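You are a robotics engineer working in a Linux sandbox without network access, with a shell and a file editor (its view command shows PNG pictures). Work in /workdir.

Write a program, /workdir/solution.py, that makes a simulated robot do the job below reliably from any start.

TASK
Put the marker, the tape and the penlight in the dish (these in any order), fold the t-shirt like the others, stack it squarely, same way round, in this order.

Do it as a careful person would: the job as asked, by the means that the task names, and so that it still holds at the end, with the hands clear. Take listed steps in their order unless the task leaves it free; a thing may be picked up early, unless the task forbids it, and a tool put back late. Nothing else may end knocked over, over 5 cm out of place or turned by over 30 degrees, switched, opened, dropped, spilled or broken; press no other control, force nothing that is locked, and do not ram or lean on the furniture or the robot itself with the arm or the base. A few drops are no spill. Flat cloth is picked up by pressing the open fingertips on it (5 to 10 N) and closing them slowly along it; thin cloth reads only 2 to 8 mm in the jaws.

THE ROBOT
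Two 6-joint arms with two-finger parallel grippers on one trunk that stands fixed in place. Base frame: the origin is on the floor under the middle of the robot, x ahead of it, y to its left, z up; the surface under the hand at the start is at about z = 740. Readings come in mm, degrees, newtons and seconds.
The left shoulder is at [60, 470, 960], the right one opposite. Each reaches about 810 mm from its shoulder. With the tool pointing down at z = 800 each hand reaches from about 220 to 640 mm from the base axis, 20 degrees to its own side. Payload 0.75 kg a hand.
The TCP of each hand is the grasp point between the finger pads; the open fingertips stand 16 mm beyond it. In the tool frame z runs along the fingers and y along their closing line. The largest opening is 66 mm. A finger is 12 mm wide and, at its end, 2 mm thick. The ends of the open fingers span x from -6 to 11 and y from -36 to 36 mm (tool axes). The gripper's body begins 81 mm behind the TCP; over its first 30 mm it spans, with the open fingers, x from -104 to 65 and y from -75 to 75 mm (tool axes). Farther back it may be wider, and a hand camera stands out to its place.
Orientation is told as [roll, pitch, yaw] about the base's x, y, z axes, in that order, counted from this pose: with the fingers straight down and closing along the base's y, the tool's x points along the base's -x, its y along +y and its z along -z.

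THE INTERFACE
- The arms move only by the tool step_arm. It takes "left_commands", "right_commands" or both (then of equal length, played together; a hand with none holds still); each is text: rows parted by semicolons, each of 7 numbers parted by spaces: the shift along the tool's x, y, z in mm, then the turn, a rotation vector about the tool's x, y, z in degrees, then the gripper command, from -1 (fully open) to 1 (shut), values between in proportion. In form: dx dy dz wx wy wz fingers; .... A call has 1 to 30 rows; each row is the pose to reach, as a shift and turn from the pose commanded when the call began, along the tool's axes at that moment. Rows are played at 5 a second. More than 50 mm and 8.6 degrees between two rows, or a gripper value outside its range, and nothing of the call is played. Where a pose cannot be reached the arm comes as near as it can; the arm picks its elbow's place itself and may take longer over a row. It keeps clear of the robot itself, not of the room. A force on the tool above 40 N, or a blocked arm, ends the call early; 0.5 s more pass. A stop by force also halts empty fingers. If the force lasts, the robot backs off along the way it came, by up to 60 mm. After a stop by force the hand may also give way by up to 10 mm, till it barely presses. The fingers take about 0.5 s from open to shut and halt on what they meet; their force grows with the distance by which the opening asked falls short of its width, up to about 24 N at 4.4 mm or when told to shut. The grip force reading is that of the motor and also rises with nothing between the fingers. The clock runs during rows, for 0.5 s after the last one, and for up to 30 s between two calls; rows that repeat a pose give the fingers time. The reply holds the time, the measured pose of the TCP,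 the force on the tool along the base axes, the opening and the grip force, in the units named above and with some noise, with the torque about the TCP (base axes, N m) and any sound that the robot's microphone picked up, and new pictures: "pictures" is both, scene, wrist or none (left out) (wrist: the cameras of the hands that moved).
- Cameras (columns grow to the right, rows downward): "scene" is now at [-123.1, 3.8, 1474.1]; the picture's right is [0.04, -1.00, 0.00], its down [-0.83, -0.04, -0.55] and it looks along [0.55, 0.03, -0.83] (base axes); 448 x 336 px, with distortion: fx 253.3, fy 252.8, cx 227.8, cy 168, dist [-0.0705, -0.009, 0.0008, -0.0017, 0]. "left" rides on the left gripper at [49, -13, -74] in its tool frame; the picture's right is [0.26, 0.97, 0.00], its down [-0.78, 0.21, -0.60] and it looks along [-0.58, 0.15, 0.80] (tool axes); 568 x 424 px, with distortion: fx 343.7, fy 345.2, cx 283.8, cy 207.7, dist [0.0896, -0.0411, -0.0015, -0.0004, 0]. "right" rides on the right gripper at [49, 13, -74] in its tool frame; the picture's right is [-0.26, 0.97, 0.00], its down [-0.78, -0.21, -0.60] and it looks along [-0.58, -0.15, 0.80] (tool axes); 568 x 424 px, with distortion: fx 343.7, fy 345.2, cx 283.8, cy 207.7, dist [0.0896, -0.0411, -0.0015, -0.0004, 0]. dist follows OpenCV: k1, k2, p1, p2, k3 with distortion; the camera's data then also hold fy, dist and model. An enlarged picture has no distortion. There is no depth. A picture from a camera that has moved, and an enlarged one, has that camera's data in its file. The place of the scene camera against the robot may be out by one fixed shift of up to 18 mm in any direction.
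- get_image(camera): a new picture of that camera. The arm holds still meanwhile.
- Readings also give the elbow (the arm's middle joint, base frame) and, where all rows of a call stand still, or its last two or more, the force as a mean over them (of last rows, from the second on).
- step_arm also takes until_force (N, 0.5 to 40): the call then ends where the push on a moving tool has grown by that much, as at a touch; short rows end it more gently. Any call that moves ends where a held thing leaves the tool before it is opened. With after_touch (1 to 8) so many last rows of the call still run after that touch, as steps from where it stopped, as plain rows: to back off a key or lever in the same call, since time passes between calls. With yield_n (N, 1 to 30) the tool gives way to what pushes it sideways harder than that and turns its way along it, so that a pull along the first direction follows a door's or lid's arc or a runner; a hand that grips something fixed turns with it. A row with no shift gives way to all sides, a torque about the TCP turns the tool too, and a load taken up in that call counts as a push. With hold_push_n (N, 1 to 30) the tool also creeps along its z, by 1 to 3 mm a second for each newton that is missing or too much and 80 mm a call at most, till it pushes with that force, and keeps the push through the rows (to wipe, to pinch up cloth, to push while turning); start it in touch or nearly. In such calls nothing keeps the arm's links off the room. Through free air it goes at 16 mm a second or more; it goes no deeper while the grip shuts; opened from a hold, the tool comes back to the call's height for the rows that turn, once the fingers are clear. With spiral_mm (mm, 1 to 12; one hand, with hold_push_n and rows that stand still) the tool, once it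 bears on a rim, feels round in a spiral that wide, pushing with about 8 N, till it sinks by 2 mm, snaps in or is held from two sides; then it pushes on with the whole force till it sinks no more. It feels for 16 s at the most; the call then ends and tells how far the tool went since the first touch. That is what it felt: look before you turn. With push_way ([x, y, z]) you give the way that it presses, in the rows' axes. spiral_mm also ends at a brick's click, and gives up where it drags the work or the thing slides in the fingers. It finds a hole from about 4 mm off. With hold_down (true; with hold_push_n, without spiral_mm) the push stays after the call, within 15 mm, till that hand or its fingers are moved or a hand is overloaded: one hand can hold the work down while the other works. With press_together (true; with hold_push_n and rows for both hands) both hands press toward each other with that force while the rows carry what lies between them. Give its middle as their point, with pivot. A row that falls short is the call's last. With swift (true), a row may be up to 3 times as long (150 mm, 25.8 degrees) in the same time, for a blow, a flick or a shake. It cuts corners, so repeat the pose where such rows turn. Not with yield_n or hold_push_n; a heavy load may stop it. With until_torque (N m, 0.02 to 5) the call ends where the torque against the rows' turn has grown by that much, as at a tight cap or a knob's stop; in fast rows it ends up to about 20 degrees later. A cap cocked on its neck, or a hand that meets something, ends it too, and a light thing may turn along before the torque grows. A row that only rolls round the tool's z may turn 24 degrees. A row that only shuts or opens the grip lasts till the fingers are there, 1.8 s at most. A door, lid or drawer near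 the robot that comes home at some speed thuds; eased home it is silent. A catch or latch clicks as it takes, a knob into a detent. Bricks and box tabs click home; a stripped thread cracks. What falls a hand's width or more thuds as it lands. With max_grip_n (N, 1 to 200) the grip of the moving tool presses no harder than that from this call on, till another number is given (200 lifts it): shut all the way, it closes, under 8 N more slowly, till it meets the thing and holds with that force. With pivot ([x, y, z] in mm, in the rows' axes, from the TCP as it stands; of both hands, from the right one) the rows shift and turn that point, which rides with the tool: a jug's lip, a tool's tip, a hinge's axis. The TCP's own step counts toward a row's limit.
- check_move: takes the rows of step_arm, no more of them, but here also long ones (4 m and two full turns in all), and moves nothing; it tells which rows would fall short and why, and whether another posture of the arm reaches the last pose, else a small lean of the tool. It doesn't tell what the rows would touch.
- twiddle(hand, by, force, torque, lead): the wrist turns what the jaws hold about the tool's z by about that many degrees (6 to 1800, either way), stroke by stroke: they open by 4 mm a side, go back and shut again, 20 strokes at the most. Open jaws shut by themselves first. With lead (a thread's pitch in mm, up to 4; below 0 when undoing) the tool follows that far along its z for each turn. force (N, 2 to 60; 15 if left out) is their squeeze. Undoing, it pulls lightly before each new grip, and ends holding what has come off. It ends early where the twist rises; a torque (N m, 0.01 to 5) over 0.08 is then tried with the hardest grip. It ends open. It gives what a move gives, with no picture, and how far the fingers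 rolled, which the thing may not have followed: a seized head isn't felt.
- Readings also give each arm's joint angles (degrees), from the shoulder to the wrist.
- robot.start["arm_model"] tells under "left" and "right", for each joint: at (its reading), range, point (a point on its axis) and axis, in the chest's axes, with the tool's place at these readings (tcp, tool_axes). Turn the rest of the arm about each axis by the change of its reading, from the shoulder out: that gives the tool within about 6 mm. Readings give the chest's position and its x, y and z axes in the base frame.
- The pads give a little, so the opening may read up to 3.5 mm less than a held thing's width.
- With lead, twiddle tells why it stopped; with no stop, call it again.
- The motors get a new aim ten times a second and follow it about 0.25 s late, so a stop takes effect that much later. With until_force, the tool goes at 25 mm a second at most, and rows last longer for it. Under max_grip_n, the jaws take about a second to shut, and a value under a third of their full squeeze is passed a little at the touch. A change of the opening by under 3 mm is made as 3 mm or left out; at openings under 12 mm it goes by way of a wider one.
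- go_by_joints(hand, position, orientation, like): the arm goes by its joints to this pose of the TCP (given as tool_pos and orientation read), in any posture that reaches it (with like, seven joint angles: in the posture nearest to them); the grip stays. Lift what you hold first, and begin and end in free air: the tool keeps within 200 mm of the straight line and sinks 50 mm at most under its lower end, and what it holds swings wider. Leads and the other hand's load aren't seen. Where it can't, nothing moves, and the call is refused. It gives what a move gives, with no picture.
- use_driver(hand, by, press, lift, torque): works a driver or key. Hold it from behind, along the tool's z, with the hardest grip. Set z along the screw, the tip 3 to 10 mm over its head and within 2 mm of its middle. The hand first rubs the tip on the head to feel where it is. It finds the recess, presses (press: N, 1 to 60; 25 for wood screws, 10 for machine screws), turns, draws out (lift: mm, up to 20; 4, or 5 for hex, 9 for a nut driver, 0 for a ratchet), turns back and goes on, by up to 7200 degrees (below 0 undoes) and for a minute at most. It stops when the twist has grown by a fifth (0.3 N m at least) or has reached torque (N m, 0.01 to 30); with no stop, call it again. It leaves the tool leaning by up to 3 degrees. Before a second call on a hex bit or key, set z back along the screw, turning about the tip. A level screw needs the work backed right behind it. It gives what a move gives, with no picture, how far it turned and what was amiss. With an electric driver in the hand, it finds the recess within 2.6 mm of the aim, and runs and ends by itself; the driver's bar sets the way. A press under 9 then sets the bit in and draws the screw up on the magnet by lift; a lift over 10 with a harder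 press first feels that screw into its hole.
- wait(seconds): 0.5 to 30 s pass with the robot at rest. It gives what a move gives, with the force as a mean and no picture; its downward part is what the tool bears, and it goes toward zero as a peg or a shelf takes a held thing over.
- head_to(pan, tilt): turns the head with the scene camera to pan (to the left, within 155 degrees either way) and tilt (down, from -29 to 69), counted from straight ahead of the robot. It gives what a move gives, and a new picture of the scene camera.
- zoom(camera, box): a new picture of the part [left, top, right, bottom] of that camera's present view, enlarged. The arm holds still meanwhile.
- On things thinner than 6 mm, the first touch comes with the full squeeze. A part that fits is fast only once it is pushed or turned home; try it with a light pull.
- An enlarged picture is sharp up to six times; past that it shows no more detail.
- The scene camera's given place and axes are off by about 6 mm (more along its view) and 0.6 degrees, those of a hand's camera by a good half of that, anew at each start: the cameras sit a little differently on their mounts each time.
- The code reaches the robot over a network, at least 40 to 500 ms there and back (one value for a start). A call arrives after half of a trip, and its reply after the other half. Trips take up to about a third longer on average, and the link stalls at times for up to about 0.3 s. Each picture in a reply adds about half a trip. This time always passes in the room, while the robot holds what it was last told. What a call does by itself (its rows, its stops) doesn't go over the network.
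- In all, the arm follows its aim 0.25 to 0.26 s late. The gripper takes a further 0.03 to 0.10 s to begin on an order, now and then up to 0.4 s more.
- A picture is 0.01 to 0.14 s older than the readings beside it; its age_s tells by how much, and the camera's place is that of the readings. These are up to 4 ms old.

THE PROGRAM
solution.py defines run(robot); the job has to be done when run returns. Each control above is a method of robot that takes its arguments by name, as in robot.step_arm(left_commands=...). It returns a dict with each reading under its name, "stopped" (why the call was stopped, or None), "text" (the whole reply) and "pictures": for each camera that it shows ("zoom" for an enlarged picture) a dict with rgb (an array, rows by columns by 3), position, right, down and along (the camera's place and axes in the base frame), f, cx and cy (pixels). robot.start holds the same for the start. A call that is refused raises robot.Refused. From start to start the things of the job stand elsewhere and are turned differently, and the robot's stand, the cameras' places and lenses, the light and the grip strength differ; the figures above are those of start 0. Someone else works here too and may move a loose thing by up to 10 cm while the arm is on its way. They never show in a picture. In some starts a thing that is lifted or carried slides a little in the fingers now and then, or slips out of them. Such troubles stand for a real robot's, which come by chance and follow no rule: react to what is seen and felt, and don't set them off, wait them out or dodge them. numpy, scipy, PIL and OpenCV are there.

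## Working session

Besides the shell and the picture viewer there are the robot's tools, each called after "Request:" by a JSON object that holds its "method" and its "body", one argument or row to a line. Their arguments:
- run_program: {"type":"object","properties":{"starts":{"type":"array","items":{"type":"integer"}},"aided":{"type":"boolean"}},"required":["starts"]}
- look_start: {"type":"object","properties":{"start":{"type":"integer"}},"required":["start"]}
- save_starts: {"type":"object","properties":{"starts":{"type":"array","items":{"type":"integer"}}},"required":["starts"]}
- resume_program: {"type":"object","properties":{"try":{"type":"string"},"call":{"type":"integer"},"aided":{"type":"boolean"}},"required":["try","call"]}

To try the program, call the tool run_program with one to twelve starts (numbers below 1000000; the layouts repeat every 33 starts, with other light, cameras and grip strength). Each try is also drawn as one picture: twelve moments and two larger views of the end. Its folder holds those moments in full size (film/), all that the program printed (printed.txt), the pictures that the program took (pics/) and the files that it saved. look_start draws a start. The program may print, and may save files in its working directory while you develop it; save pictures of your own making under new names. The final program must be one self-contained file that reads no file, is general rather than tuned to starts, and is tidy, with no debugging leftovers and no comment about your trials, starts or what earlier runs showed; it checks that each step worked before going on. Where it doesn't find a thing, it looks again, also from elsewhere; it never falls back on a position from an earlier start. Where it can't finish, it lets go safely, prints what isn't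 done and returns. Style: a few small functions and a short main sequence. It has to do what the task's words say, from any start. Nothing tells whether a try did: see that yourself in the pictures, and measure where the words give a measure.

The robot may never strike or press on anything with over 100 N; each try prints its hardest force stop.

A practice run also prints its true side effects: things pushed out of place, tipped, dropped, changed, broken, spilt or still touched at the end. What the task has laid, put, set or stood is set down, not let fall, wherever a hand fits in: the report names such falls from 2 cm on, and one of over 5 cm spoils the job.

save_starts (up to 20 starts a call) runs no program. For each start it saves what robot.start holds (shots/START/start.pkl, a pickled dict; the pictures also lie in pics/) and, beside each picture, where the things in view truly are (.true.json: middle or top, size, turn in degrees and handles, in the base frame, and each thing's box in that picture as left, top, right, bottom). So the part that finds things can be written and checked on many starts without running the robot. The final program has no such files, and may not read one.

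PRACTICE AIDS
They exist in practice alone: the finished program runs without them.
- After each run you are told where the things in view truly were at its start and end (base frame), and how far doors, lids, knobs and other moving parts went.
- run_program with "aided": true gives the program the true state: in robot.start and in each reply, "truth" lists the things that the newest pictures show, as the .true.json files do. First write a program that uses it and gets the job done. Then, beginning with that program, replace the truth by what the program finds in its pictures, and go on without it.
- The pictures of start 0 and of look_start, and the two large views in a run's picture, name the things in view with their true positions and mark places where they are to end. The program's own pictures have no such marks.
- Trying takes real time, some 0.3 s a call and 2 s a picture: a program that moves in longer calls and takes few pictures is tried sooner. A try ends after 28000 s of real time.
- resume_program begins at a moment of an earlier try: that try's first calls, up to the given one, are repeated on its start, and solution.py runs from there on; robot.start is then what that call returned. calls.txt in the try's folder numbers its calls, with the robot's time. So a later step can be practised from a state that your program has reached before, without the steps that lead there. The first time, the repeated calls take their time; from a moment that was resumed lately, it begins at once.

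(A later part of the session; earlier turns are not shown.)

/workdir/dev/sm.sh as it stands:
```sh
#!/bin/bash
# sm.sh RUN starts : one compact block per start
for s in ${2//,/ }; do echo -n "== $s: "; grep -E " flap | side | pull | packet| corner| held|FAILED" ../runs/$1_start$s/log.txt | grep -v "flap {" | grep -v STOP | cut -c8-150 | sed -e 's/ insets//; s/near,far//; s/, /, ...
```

View /workdir/dev/out/b.png

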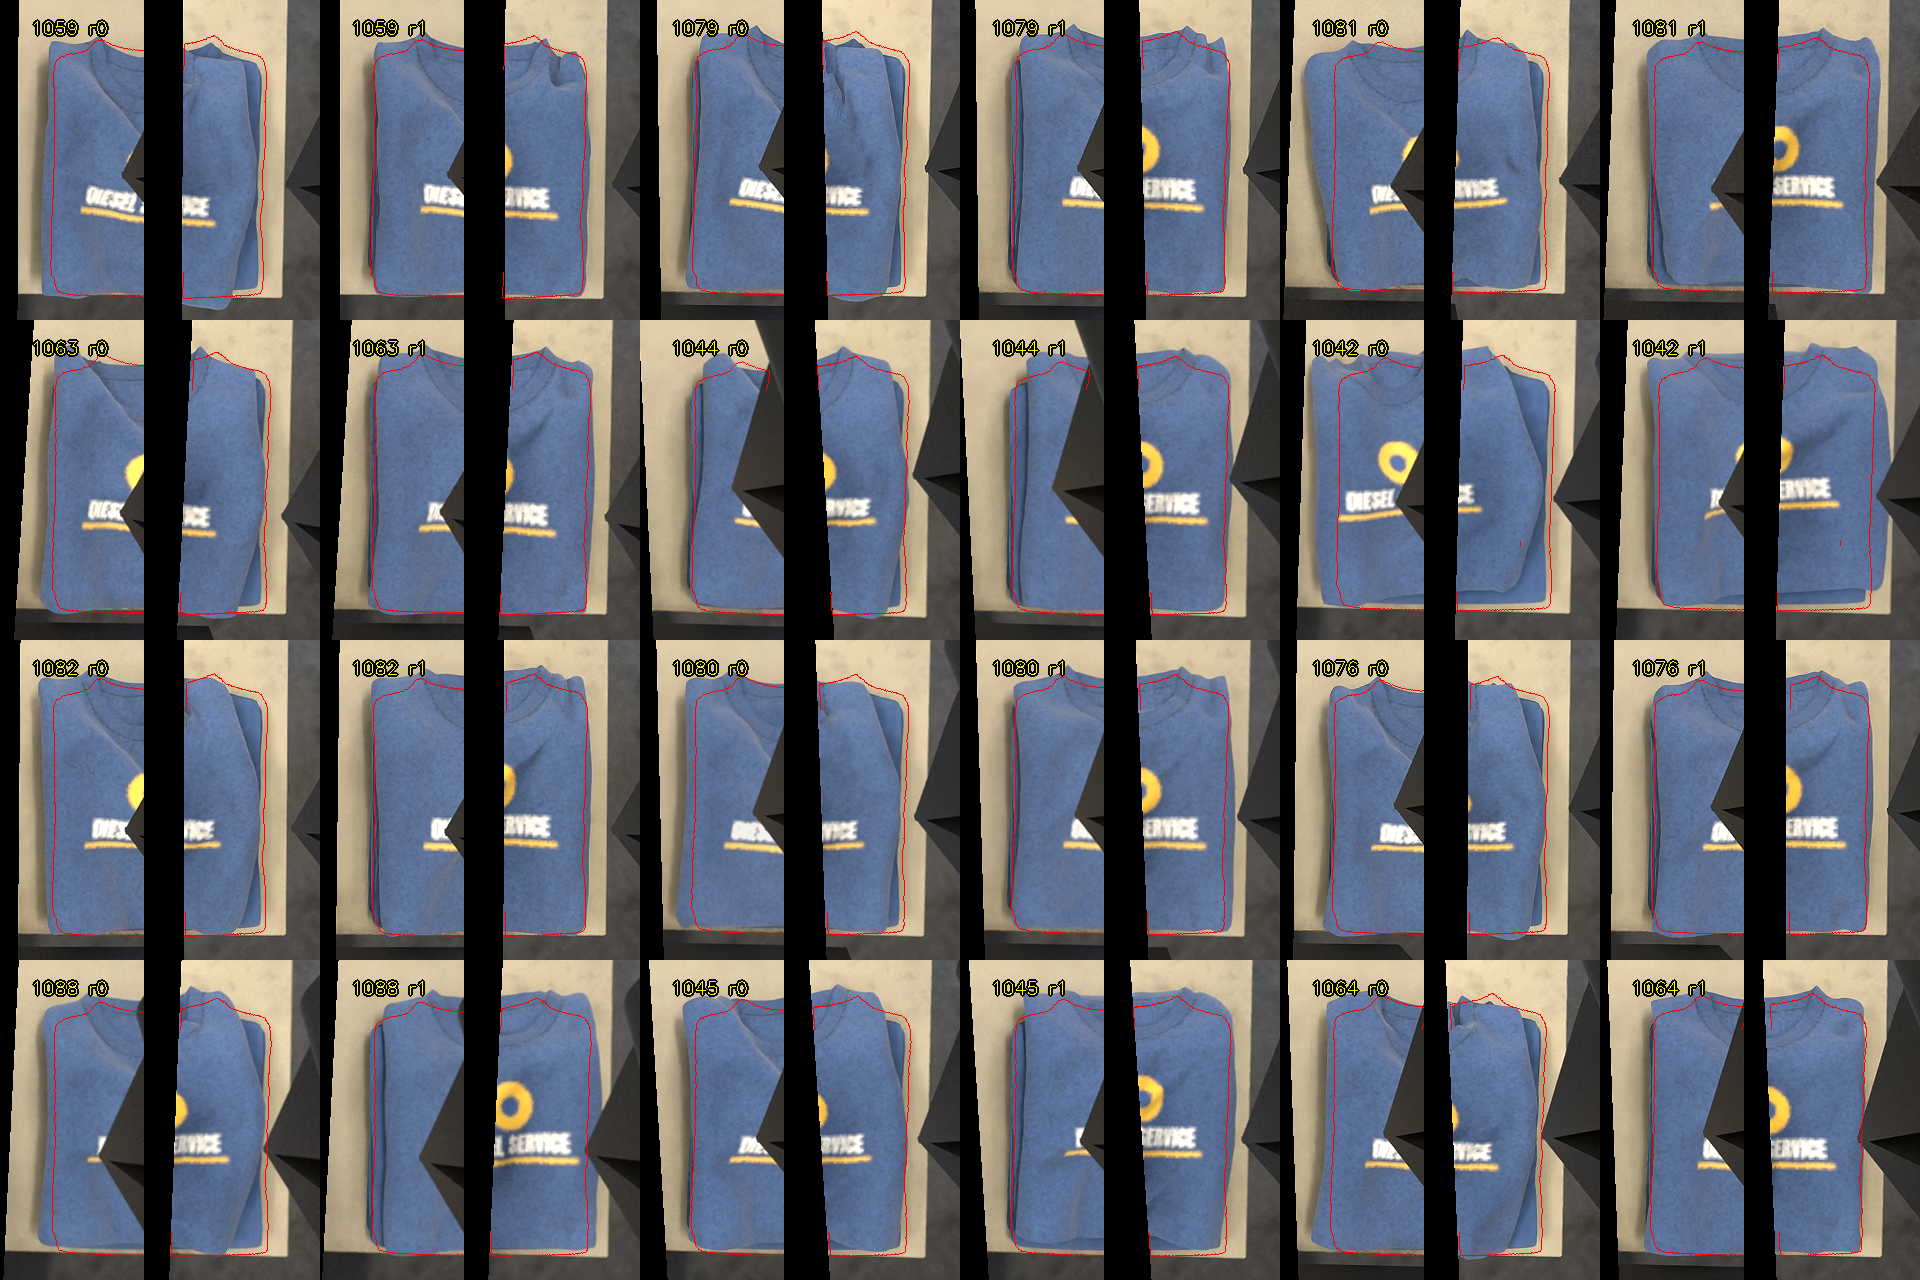

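```bash
cd /workdir/dev && cat var.py && cat final.sh && wc -l src/*.py && cat src/c_cloth.py
```

```text
VAR={s:{'TURN_END':177} for s in (1082,1080,1076,1088,1045,1064)}
#!/bin/bash
cd /workdir/dev
cat src/a_base.py src/b_items.py src/c_cloth.py src/d_main.py | grep -v '# dev$' > ../solution.py
python3 -c "import ast;ast.parse(open('../solution.py').read())" && (python3 lint.py; wc ../solution.py; grep -n -E "note\(|keep\(|state\(|TRUTH|globals|truth" ../solution.py; awk 'length>130' ../solution.py)
  433 src/a_base.py
  311 src/b_items.py
  518 src/c_cloth.py
   25 src/d_main.py
   17 src/dev_head.py
 1304 total


# ---------------------------------------------------------------- the t-shirt: seeing and taking it

Pile = namedtuple('Pile', 'frame length width top')


def cloth_in(picture, z, pieces=1):
    """The outline of the largest piece or pieces of cloth in a picture."""
    outlines = coloured(picture, 'cloth')
    if not outlines:
        raise Failed('the t-shirt is nowhere to be seen')
    return on_plane(picture, np.concatenate(outlines[:pieces]), z)


def cloth_picture(eyes, centre, radius):
    """A picture of the cloth around a point, a wider one if none shows."""
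    picture = eyes.look(at(centre, TABLE), radius)
    return picture if coloured(picture, 'cloth') else eyes.look(at(centre, TABLE), np.multiply(radius, 1.7))


def cloth_outline(eyes, centre, radius):
    return cloth_in(cloth_picture(eyes, centre, radius), TABLE + 5)


def survey_pile(arms, eyes):
    """Feels for the pile's top and measures its edges. Its frame starts at the top shirt's neck."""
    arms.park()
    picture = cloth_picture(eyes, (440, -600), (270, 200))
    outline = cloth_in(picture, TABLE + 30)
    middle = (outline.min(0) + outline.max(0)) / 2
    arms.move({'right': [(at(middle, 900), tool(0), SHUT), (at(middle, 830),)]})
    arms.feel({'right': (0, 0, -85)}, 9)
    top = arms.tip('right')[2]
    note('pile top', top)  # dev
    arms.park(['right'])
    upper, lower = (cloth_in(picture, z) for z in (top - 6, (top + TABLE) / 2 + 2))
    rough = Frame(middle, 0)
    flank = np.array([rough(d, side_at(upper, rough, d, -1)) for d in range(-100, 101, 10)])
    yaw = math.degrees(math.atan(np.polyfit(flank[:, 0], flank[:, 1], 1)[0]))
    axes = Frame((0, 0), yaw)
    far, right = axes.measure(lower)[0].min(), np.median(axes.measure(flank)[1])
    near, left = axes.measure(lower)[0].max(), np.percentile(axes.measure(lower)[1], 90)
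    note('pile', np.round(axes(far, (left + right) / 2)[:2]), round(yaw, 1), np.round([near - far, left - right, top]))  # dev
    if not (300 < near - far < 420 and 230 < left - right < 330 and top < TABLE + 75 and abs(yaw) < 10):
        raise Failed('the pile could not be measured')
    return Pile(Frame(axes(far, (left + right) / 2)[:2], yaw), near - far, left - right, top)


def folding_place(pile):
    """The frame that the t-shirt is folded in: beside the pile, with room for a sleeve between them."""
    return Frame(pile.frame(-12, pile.width / 2 + 381)[:2], pile.frame.yaw)


def neck_of(outline, frame):
    """The middle between the two peaks of the neckline, which lie about the frame's middle line."""
    d, w = frame.measure(outline)
    first = np.argmin(np.where(abs(w) < 150, d, np.inf))
    second = np.argmin(np.where(abs(abs(w - w[first]) - 140) < 28, d, np.inf))
    return outline[[first, second]].mean(0)


def spread_shirt(eyes, centre):
    """The outline and the frame of the t-shirt while both sleeves are out."""
    outline = cloth_outline(eyes, centre, (340, 400))
    cuffs = outline[[np.argmax(outline[:, 1]), np.argmin(outline[:, 1])]]
    rough = Frame(cuffs.mean(0), bearing(cuffs[0] - cuffs[1]) - 90)
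    return outline, Frame(neck_of(outline, rough), rough.yaw)


def hem_middle(outline, frame):
    """(d, w) of the hem's middle; the trunk may hide one corner, so d is that of the lower one."""
    d, w = frame.measure(outline)
    corners = [np.argmax(d + w), np.argmax(d - w)]
    return d[corners].max(), w[corners].mean()


def farthest(values, across, line):
    """The largest of an outline's values where it crosses a line."""
    crossing = values[abs(across - line) < 12]
    if not len(crossing):
        raise Failed('an edge of the t-shirt is not where it should be')
    return crossing.max()


def hem_at(outline, frame, w):
    return farthest(*frame.measure(outline), w)


def side_at(outline, frame, d, side):
    along, w = frame.measure(outline)
    return side * farthest(side * w, along, d)


def press(arms, grips, surface):
    """Sets the open fingertips on the cloth; grips maps hands to (place, axes, opening)."""
    arms.move({hand: [(at(place, surface + 100), axes, opening), (at(place, surface + 40),)]
               for hand, (place, axes, opening) in grips.items()})
    arms.approach({hand: at(place, surface + 28) for hand, (place, _, _) in grips.items()})
    goals = {hand: at(place, surface - 0.5 + lowest(axes, opening)) for hand, (place, axes, opening) in grips.items()}
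    arms.approach(goals)
    for _ in range(3):
        light = [hand for hand in grips if arms.tip(hand)[2] - goals[hand][2] < 3 and arms.reply[hand + '_force'][2] < 22]
        note(' press', {h: (np.round(arms.tip(h) - goals[h], 1).tolist(), arms.reply[h + '_force'][2]) for h in grips})  # dev
        if not light:
            break
        for hand in light:
            goals[hand][2] -= 3
        arms.shift(light, (0, 0, -3), (0, 0, -3))


def holds_cloth(arms, hands):
    return all(arms.width(hand) > EMPTY for hand in hands)


def pinch(arms, grips, surface=TABLE, slide=(0, 0)):
    """Pinches the cloth up, sliding meanwhile. Returns whether every hand holds it; if not, all let go."""
    press(arms, grips, surface)
    if np.any(slide):
        arms.move({hand: [(arms.aim[hand][0] + at(slide, 0), None, 12), (None, None, SHUT)] for hand in grips}, 9, 1)
    else:
        arms.grip(grips, SHUT)
    if holds_cloth(arms, grips):
        arms.shift(grips, (0, 0, 16), (0, 0, 16))
    note(' pinch', {h: arms.width(h) for h in grips}, 't', arms.reply['t'])  # dev
    if holds_cloth(arms, grips):
        return True
    let_go(arms, grips, np.zeros(2))
    return False


def let_go(arms, hands, away, opening=36):
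    arms.grip(hands, opening)
    arms.rise(hands, at(12 * away, 25), at(10 * away, 80))


def persist(what, attempt, *arguments):
    if not any(attempt(*arguments) for _ in range(4)):
        raise Failed(what + ' failed four times')


# ---------------------------------------------------------------- the t-shirt: folding it

HEM_SPREAD = 195                            # of each hand from the middle of the hem
CUFF = 225                                  # d of a sleeve's end
FOLD_LINES = {'right': 138, 'left': 106}    # the left side grows and the right one shrinks in turning over
FOLD_SLACK = {'right': 22, 'left': 36}      # by which a sleeve is laid short at first
FOLD_SLANT = {'right': 15, 'left': 0}       # and toward the neck, which keeps the fold's near end from flaring


def free_hem(arms, places, yaw, brink, allowance=0):
    """Pushes the hem away where it is too near the trunk or the table's brink for a grip. Returns whether it was."""
    goal = max(TRUNK_CLEARANCE + 37, brink + 62)
    near = {hand: place for hand, place in places.items() if place[0] < goal - 17 - allowance}
    if near:
        press(arms, {hand: ((max(x, brink), y), tool(yaw, 18, 180), 40) for hand, (x, y, _) in near.items()}, TABLE)
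        arms.move({hand: [(arms.aim[hand][0] + (goal - place[0], 0, 0),)] for hand, place in near.items()}, 15, 1)
        arms.shift(near, (0, 0, 70))
    return bool(near)


def take_hem(arms, eyes, shirt, brink):
    """Takes the hem by its edge with both hands, one finger of each beside it and one on it."""
    arms.move({hand: [(at((400, 360 * side), 960), tool(-90 * side))] for hand, side in SIDE.items()})
    outline = cloth_outline(eyes, (480, -30), (300, 400))
    state('freed', eyes)  # dev
    _, middle = hem_middle(outline, shirt)
    lines = {hand: middle + side * HEM_SPREAD for hand, side in SIDE.items()}
    places = {hand: shirt(hem_at(outline, shirt, w) - 14, w) for hand, w in lines.items()}
    note(' hem', round(middle), {h: np.round(g) for h, g in places.items()}, joints(arms))  # dev
    if free_hem(arms, places, shirt.yaw, brink, allowance=34):
        return False
    return pinch(arms, {hand: (places[hand], tool(-90 * side), 44) for hand, side in SIDE.items()})


def carry_hem(arms, table, spread, stations, step=40):
    """Leads both hands through stations (d, height, lean toward the neck) of the table's frame."""
    ways = {hand: [] for hand in SIDE}
    for d, height, lean in stations:
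        for hand, side in SIDE.items():
            tip = table(d, side * spread, TABLE + height)
            ways[hand].append((tip, reaching(hand, tip, tool(table.yaw - 90 * side, lean, table.yaw))))
    if not (arms.move(ways, step) and holds_cloth(arms, SIDE)):
        raise Failed('the hem slipped from the fingers')


def draw_smooth(arms, eyes, table):
    """Lifts the hem and draws the shirt by it until the neck is at the frame's origin.

    Returns the hands' spread and how far the neck has stayed short."""
    spread = np.linalg.norm(arms.tip('left') - arms.tip('right')) / 2 - 2
    begin = np.mean([table.measure(arms.tip(hand))[0] for hand in SIDE])
    back, height = 430, 330
    carry_hem(arms, table, spread, [(begin, 100, 0), (begin + 30, 220, 5), (back, height, 10)])
    spread += 19
    carry_hem(arms, table, spread, [(back, height, 10)])
    for _ in range(4):
        short = -table.measure(neck_of(cloth_outline(eyes, table(-10, 0), (130, 170)), table))[0]
        note(' neck', round(short), back, TRUTH.get('work t-shirt', {}).get('neck'))  # dev
        if short < 7:
            break
        back += short + 4
        carry_hem(arms, table, spread, [(back, height, 10)], 15)
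    return spread, short


def fold_hem(arms, eyes, table, length):
    """Lays the hem over onto the chest, so that the shirt is as long as the pile. Returns the shirt's frame."""
    outline, shirt = spread_shirt(eyes, (520, -30))
    state('init', eyes)  # dev
    hem, middle = hem_middle(outline, shirt)
    note(' shirt', np.round(shirt.neck), round(shirt.yaw, 1), round(hem), round(middle))  # dev
    brink = table(length + 12, 0)[0]
    free_hem(arms, {hand: shirt(hem - 20, middle + side * HEM_SPREAD) for hand, side in SIDE.items()}, shirt.yaw, brink)
    persist('taking the hem', take_hem, arms, eyes, shirt, brink)
    spread, short = draw_smooth(arms, eyes, table)
    land = 118 - short
    carry_hem(arms, table, spread, [(length + 15, length - 133, 0), (land + 140, 140, -20), (land + 30, 38, -35)])
    carry_hem(arms, table, spread, [(land, 32, -35)], 20)
    arms.approach({hand: table(land, side * spread, TABLE + 22) for hand, side in SIDE.items()})
    let_go(arms, SIDE, table.up)
    arms.park()
    outline, shirt = spread_shirt(eyes, table(150, 0))
    state('half', eyes); note(' shirt', np.round(shirt.neck), round(shirt.yaw, 1), 'length', round(hem_at(outline, shirt, 0)))  # dev
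    if hem_at(outline, shirt, 0) > length + 70:
        raise Failed('the hem did not stay folded')
    return shirt


def take_cuff(arms, eyes, hand, shirt):
    """Pinches a sleeve near its end."""
    outline = cloth_outline(eyes, shirt(CUFF, SIDE[hand] * 200), (200, 210))
    place = shirt(CUFF, side_at(outline, shirt, CUFF, SIDE[hand]) - SIDE[hand] * 24)
    return pinch(arms, {hand: (place, level(hand, place, shirt.yaw), 36)})


def arch(begin, end, height, swerve=0):
    """Ten points of a bow from begin to end, which first swerves so far along x."""
    angles = np.linspace(0, math.pi, 11)[1:]
    parts = (1 - np.cos(angles)) / 2
    aside = np.interp(parts, [0, 0.25, 0.65], [0, swerve, 0])
    return [at(begin + part * (end - begin) + (x, 0, 0), begin[2] + (end[2] - begin[2]) * a / math.pi + height * math.sin(a))
            for a, part, x in zip(angles, parts, aside)]


def side_fold(eyes, shirt, side):
    """How far from the shirt's middle a side's fold lies; the arm may hide a part of it."""
    picture = eyes.look(shirt(170, 110 * side), (220, 130))
    keep('sidefold', picture)  # dev
    d, w = shirt.measure(cloth_in(picture, TABLE + 5, pieces=3))
    note(' along', [int((side * w)[(abs(d - line) < 12) & (abs(w) < 210)].max(initial=0)) for line in range(50, 350, 40)])  # dev
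    return np.percentile([(side * w)[(abs(d - line) < 12) & (abs(w) < 210)].max(initial=0) for line in range(50, 330, 20)], 75)


def fold_side(arms, eyes, hand, shirt):
    """Folds a side in by its sleeve, and draws that on until the fold lies on its line."""
    side, line = SIDE[hand], FOLD_LINES[hand]
    persist('taking the %s sleeve' % hand, take_cuff, arms, eyes, hand, shirt)
    d, w = shirt.measure(arms.tip(hand))
    end = shirt(d - FOLD_SLANT[hand], side * (2 * line + FOLD_SLACK[hand]) - w, TABLE + 28)
    way = arch(shirt(d, w, TABLE + 12), end, 100)
    arms.move({hand: [(tip, reaching(hand, tip, tool(shirt.yaw))) for tip in way]}, 35, 1)
    for _ in range(4):
        if not holds_cloth(arms, [hand]):
            raise Failed('the %s sleeve slipped from the fingers' % hand)
        outside = side_fold(eyes, shirt, side) - line
        note(' flap', hand, round(line), round(outside, 1), np.round(shirt.measure(arms.tip(hand))))  # dev
        if outside < 3:
            break
        tip = arms.aim[hand][0] - at(side * min(2 * outside, 30) * shirt.left, 0)
        arms.move({hand: [(tip, reaching(hand, tip, tool(shirt.yaw)))]}, 15, 1)
    let_go(arms, [hand], -side * shirt.left)
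    arms.park([hand])


def folded_width(outline, shirt):
    return np.mean([side_at(outline, shirt, d, 1) - side_at(outline, shirt, d, -1) for d in (120, 190, 260)])


def fold_shirt(arms, eyes, pile):
    """Folds the hem up and both sides in. Returns the shirt's frame."""
    shirt = fold_hem(arms, eyes, folding_place(pile), pile.length)
    for hand in FOLD_LINES:
        fold_side(arms, eyes, hand, shirt)
    outline = cloth_outline(eyes, shirt(170, 0), (250, 260))
    if folded_width(outline, shirt) > pile.width + 40:
        raise Failed('the sides did not stay folded')
    return Frame(neck_of(outline, shirt), shirt.yaw)


# ---------------------------------------------------------------- the t-shirt: stacking it

DRAW_GRIP = 179     # d of the grip that draws the folded shirt without turning it
TURN_GRIP = 186     # of the grip that turns it over, from the shoulder
TURN_END = 183      # of that grip on the pile
OVERLAP = 7         # of the shirt on the pile's edge before it is turned over
EDGE_ROOM = 22      # that a finger needs on the pile's top, beside the shirt


def left_fold(outline, shirt, pile):
    """How far the upper half of the shirt's left fold is from the pile."""
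    fold = np.array([shirt(d, side_at(outline, shirt, d, 1)) for d in range(80, 340, 20)]); d, w = pile.frame.measure(fold)  # dev
    note(' fold', round(w.mean() - pile.width / 2), 'turned', round(-math.degrees(math.atan(np.polyfit(d, w, 1)[0])), 1), 'neck', np.round(shirt.neck), TRUTH.get('work t-shirt', {}).get('neck'))  # dev
    fold = [shirt(d, side_at(outline, shirt, d, 1)) for d in range(60, 220, 20)]
    return pile.frame.measure(fold)[1].mean() - pile.width / 2


def take_fold(arms, eyes, shirt, d, side, twist=0):
    """Takes a side of the folded shirt by its edge, one finger beside it and one on it."""
    outline = cloth_outline(eyes, shirt(170, 40 * side), (240, 200))
    place = shirt(d, side_at(outline, shirt, d, side) - side * 15)
    place, axes = untwisted('right', place, tool(shirt.yaw, 20 * (side > 0), shirt.yaw - 90), twist)
    return pinch(arms, {'right': (place, reaching('right', place, axes), 50)}, place[2], -side * 15 * shirt.left)


def draw_to_pile(arms, eyes, shirt, pile):
    """Draws the folded shirt by its right edge until that lies on the pile's edge. Returns its new frame."""
    outline = cloth_outline(eyes, shirt(170, 0), (250, 260))
    goal = np.clip(folded_width(outline, shirt), 240, 262) - OVERLAP
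    note(' packet', [round(side_at(outline, shirt, d, side)) for side in (1, -1) for d in (50, 190, 320)], round(goal))  # dev
    way = (goal - left_fold(outline, shirt, pile)) * pile.frame.left + (pile.frame.measure(shirt.neck)[0] + 8) * pile.frame.up
    state('flap', eyes)  # dev
    persist('taking the right fold', take_fold, arms, eyes, shirt, DRAW_GRIP, -1)
    length, start = np.linalg.norm(way), arms.tip('right')[:2]
    along = way / length
    stations = [(20, 0), (length - 140, 0), (length - 70, 35), (length - 30, 35)]
    arms.move({'right': [(at(start + gone * along, pile.top + height),) for gone, height in stations]}, 25)
    shirt = Frame(shirt.neck + way, pile.frame.yaw)
    for _ in range(4):
        short = left_fold(cloth_outline(eyes, shirt(170, 60), (250, 260)), shirt, pile) - goal
        if short < 5 or not holds_cloth(arms, ['right']):
            break
        arms.shift(['right'], at(short * along, 0), step=15)
    arms.move({'right': [(at(arms.aim['right'][0], pile.top + 22),)]})
    let_go(arms, ['right'], -shirt.left)
    if short > 30:
        raise Failed('the t-shirt could not be drawn up to the pile')
    arms.move({'right': [(at((330, -700), 1000), tool(0))]})
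    eyes.look(pile.frame(180, 140, 790), (230, 340)); state('dragged', eyes)  # dev
    return shirt


def turn_onto_pile(arms, eyes, shirt, pile, twist):
    """Turns the folded shirt over its right edge onto the pile, with pauses for the cloth to follow."""
    corner = corners_of(cloth_outline(eyes, shirt(170, 60), (250, 220)), shirt, 1)[1]
    far = np.clip(shirt.measure(corner)[0], -22, 30)
    note(' corner', np.round(pile.frame.measure(corner)), round(far))  # dev
    persist('taking the left fold', take_fold, arms, eyes, shirt, far + TURN_GRIP, 1, twist)
    end = pile.frame(TURN_END, 36 - pile.width / 2, pile.top + 23)
    way = arch(at(arms.tip('right'), TABLE + 20), end, 45, swerve=25)
    leans = np.interp(range(1, 11), (0, 4, 10), (20, -25, -35))
    poses = [untwisted('right', tip, tool(shirt.yaw, lean, shirt.yaw - 90), twist) for tip, lean in zip(way, leans)]
    for part in (poses[:3], poses[3:5], poses[5:7], poses[7:]):
        if not (arms.move({'right': part}, 35, hold=1) and holds_cloth(arms, ['right'])):
            raise Failed('the left fold slipped from the fingers')
    arms.approach({'right': poses[-1][0]})
    let_go(arms, ['right'], -shirt.left, 50)


def pile_from_above(arms, eyes, pile, twist, sides=(-1, 1)):
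    """Pictures of the pile's right and left side by the right hand's camera, always from the same places."""
    pictures, tip, axes = {}, arms.aim['right'][0], tool(pile.frame.yaw - 75)
    arms.move({'right': [(at(tip, max(tip[2], 920)),), (pile.frame(160, -15, 1080), axes, SHUT)]}, hold=1)
    trailing = arms.tip('right') - arms.aim['right'][0]
    for side in sides:
        place = pile.frame(190, 186 if side > 0 else -30, 1080)
        arms.move({'right': [untwisted('right', place - trailing, axes, twist)]}, hold=2)
        pictures[side] = eyes.from_hand('right')
        if len(sides) > 1: keep('wpile%d' % (side > 0), pictures[side])  # dev
    return pictures


def tint(picture):
    """Red against blue: over 1 on the table, under 0.78 on cloth, and lower on the pile than on the t-shirt."""
    rgb = cv2.GaussianBlur(picture['rgb'].astype(np.float32), (0, 0), 1.5) + 1
    return rgb[..., 0] / rgb[..., 2]


def patches_on(pile, picture, mask, z):
    """The outline of what a mask covers on the pile, though the fingers may cut it in two."""
    outlines = [on_plane(picture, outline, z) for outline in
                patches(cv2.morphologyEx(mask.astype(np.uint8), cv2.MORPH_OPEN, np.ones((7, 7), np.uint8)))]
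    outlines = [outline for outline in outlines if cv2.contourArea(outline) > 6000
                and np.linalg.norm(outline.mean(0) - pile.frame(pile.length / 2, 0)[:2]) < 190]
    if not outlines:
        raise Failed("the hand's camera does not see the t-shirt on the pile")
    return np.concatenate(outlines)


def corners_of(outline, frame, side):
    """The near and the far corner on one side."""
    d, w = frame.measure(outline)
    return np.array([outline[reach > reach.max() - 5].mean(0) for reach in (side * w + d, side * w - d)])


def view_error(bare, pile, side):
    """How the hand's camera is truly turned from where it is read, by the pile's corners on one side."""
    z = pile.top - 8
    seen = corners_of(patches_on(pile, bare, tint(bare) < 0.78, z), pile.frame, side)
    surveyed = [pile.frame(d, side * pile.width / 2) for d in (pile.length + 4, 30)]
    return Rotation.align_vectors(*([at(corner, z) - bare['position'] for corner in corners] for corners in (surveyed, seen)))[0]


def forearm_twist(arms, eyes, pile):
    """How much farther the right forearm is rolled than it reads, by how the hand's camera misplaces the pile."""
    error = view_error(pile_from_above(arms, eyes, pile, 0, [-1])[-1], pile, -1)
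    note(' trim', np.round(error.as_rotvec(degrees=True), 1), round(error.as_rotvec(degrees=True) @ forearm('right', arms.tip('right'), arms.axes('right')), 1))  # dev
    return np.clip(error.as_rotvec() @ forearm('right', arms.tip('right'), arms.axes('right')), -0.15, 0.15)


def outlines_on_pile(bare, covered, pile, side):
    """The outlines of the pile and of the shirt on it, as seen from above one side."""
    error = np.r_[0, 0, 0, view_error(bare, pile, side).as_rotvec(degrees=True)]
    before, after = tint(bare), tint(covered)
    shirt = (after < 0.78) & (after > np.median(before[before < 0.78]) + 0.03)
    return (patches_on(pile, corrected(bare, error), before < 0.78, pile.top - 8),
            patches_on(pile, corrected(covered, error), shirt, pile.top + 17))


def inset(under, over, frame, d, side):
    """How far the shirt's edge lies inside the pile's."""
    return side * (side_at(under, frame, d, side) - side_at(over, frame, d, side))


def pinch_on_pile(arms, pile, place):
    """Takes the shirt's right edge with a light push, the outer finger on the pile."""
    opening, yaw = 48, pile.frame.yaw
    axes = reaching('right', at(place, pile.top), tool(yaw, 20, yaw + 90), yaw)
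    low = pile.top + lowest(axes, opening)
    arms.move({'right': [(at(place, low + 110), axes, opening), (at(place, low + 42),)]})
    arms.approach({'right': at(place, low + 28)})
    arms.approach({'right': at(place, low + 3)})
    tip, slide = arms.aim['right'][0], at(10 * pile.frame.left, 0)
    z = arms.tip('right') - at(place, low)  # dev
    arms.play({'right': [(tip + part * slide, axes, (1 - part) * opening) for part in [0] * 5 + [0.2, 0.4, 0.6, 0.8, 1, 1]]},
              hold_push_n=6)
    note(' ppinch', np.round(z), round(arms.tip('right')[2] - low), arms.reply['right_force'], arms.width('right'))  # dev
    return holds_cloth(arms, ['right'])


def pull_edge(arms, pile, edge, way):
    """Takes the shirt's right edge at a point, or after a miss a little farther in, and carries it along the way."""
    d, w = pile.frame.measure(edge)
    w = max(w, EDGE_ROOM - pile.width / 2)
    for inward in (16, 27):
        place = pile.frame(d, w + inward)[:2]
        if pinch_on_pile(arms, pile, place):
            arms.shift(['right'], (0, 0, 24), at(place + way - arms.tip('right')[:2], 24), step=12)
            note(' held', arms.width('right'))  # dev
            arms.approach({'right': at(place + way, pile.top + 14)})
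            let_go(arms, ['right'], -pile.frame.left, 48)
            return
        arms.rise(['right'], (0, 0, 100))


def end_insets(under, over, frame, side):
    """How far the shirt's near and far end lie inside the pile's, on one side."""
    piles, shirts = (d[side * w > 45] for d, w in (frame.measure(outline) for outline in (under, over)))
    if not len(shirts):
        raise Failed('the t-shirt does not cover the pile')
    return piles.max() - shirts.max(), shirts.min() - piles.min()


def edge_point(outline, pile, d):
    """The point of the shirt's right edge at d, or nearer the middle where the corner lies far inside."""
    along, w = pile.frame.measure(outline)
    return outline[np.argmin(abs(along - d) + 0.3 * w + 3 * np.maximum(w + pile.width / 2 - 60, 0))]


def corner_pulls(sides, pile, first):
    """Where to take the shirt's right edge and how to move it, so that its corners come onto the pile's.

    The far corner always gets a first pull, which takes out the crease that the turn leaves at the collar."""
    frame, (under, over) = pile.frame, sides[-1]
    near, far = end_insets(under, over, frame, -1)
    pulls = []
    for d, ahead, creased in ((pile.length - 32 - np.clip(near, 4, 25), np.clip(-near - 2, -10, 15), False),
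                              (60, 8 + np.clip(far - 10, 0, 25), first)):
        edge = edge_point(over, pile, d)
        d, w = frame.measure(edge)
        right, left = w - side_at(under, frame, d, -1), inset(*sides[1], frame, d, 1)
        way = np.clip(right - np.clip((right + left) / 2, -13, 4), 18 if creased else 10, 50)
        wanted = right > (0 if creased else 16 if first else 20) or (left < -20 and right > -7)
        note(' pull' if wanted else ' keep', round(d), round(right), round(left), round(way), round(ahead))  # dev
        if wanted:
            pulls.append((edge, ahead * frame.up - way * frame.left))
    return pulls


def misfit(sides, pile):
    """The largest distance between an edge of the shirt and the pile's; the fingers hide the middle of one."""
    gaps = [inset(*sides[side], pile.frame, d, side) for side in sides for d in (70, pile.length - 90, pile.length - 45)]
    return np.abs([*gaps, *np.ravel([end_insets(*sides[side], pile.frame, side) for side in sides])]).max()


def square_corners(arms, eyes, pile, bare, twist):
    """Pulls the corners that trailed in the turn out to the pile's."""
    for turn in range(4):
        covered = pile_from_above(arms, eyes, pile, twist)
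        sides = {side: outlines_on_pile(bare[side], covered[side], pile, side) for side in covered}
        for side, (under, over) in sides.items(): note(' side', side, 'insets', [round(inset(under, over, pile.frame, d, side)) for d in (70, 120, 190, 260, pile.length - 35)], 'near,far', np.round(end_insets(under, over, pile.frame, side)))  # dev
        pulls = corner_pulls(sides, pile, turn == 0) if turn < 3 else []
        if not pulls:
            break
        for pull in pulls:
            pull_edge(arms, pile, *pull)
    arms.move({'right': [(at((330, -780), 1040), tool(0))]}); eyes.look(pile.frame(180, 0, 790), (230, 200)); state('end%d' % turn, eyes); note(' misfit', round(misfit(sides, pile)))  # dev
    if misfit(sides, pile) > 25:
        raise Failed("an edge of the t-shirt lies %.0f mm from the pile's" % misfit(sides, pile))


def stack_shirt(arms, eyes, shirt, pile):
    twist = forearm_twist(arms, eyes, pile)
    bare = pile_from_above(arms, eyes, pile, twist)
    arms.park(['right'])
    shirt = draw_to_pile(arms, eyes, shirt, pile)
    turn_onto_pile(arms, eyes, shirt, pile, twist)
    square_corners(arms, eyes, pile, bare, twist)
```

```bash
cd /workdir/dev && cat src/d_main.py
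```

```text
# ---------------------------------------------------------------- the job

def run(robot):
    variant(robot)  # dev
    arms, eyes = Arms(robot), Eyes(robot)
    undone = ['filling the dish', 'folding the t-shirt', 'stacking it squarely', 'putting the full dish back']
    try:
        eyes.calibrate(arms)
        pile = survey_pile(arms, eyes)
        with dish_aside(arms, eyes, folding_place(pile)(0, 462)[1]) as dish:
            fill_dish(arms, eyes, dish)
            undone.pop(0)
            if globals().get('ITEMS_ONLY'): raise Failed('items only')  # dev
            shirt = fold_shirt(arms, eyes, pile)
            undone.pop(0)
            stack_shirt(arms, eyes, shirt, pile)
            undone.pop(0)
        check_dish(arms, eyes)
        print('The job is done.')
        note('done', arms.reply['t'])  # dev
    except (Failed, robot.Refused) as failure:
        print('Stopped, as %s. Not made sure of: %s.' % (failure, ', '.join(undone)))
        note('FAILED', failure, undone)  # dev
```

```bash
cd /workdir/dev && ls /workdir; ls /workdir/tries | tail -30; ./sm.sh 037 1042 1009 | cut -c1-220
```

```text
__pycache__
dev
pics
runs
shots
solution.py
start0
== 1042:  fr 138 25.9| fr 138 9.1| fr 138 -0.3| fl 106 4.4| fl 106 2.6| packet [124,114,110,-139,-136,-129] 243| corner [4 392] 12|
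   R [47,27,10,21,42] [24 -10]| L [-34,-33,-30,-29,-23] [5 -7]| pull 305 40 -26 36 -10| pull 60 53 -35 49 8| held 7.2| held 4.2|
   R [-12,-18,-18,-21,-13] [26 -13]| L [-11,-3,-6,-6,-3] [8 -6]|FAILED an edge of the t-shirt lies 26 mm from the pile's ['stacking it squarely','putting the full dish back']|ls: cannot access '/workdir/tries': No such file or directory
```

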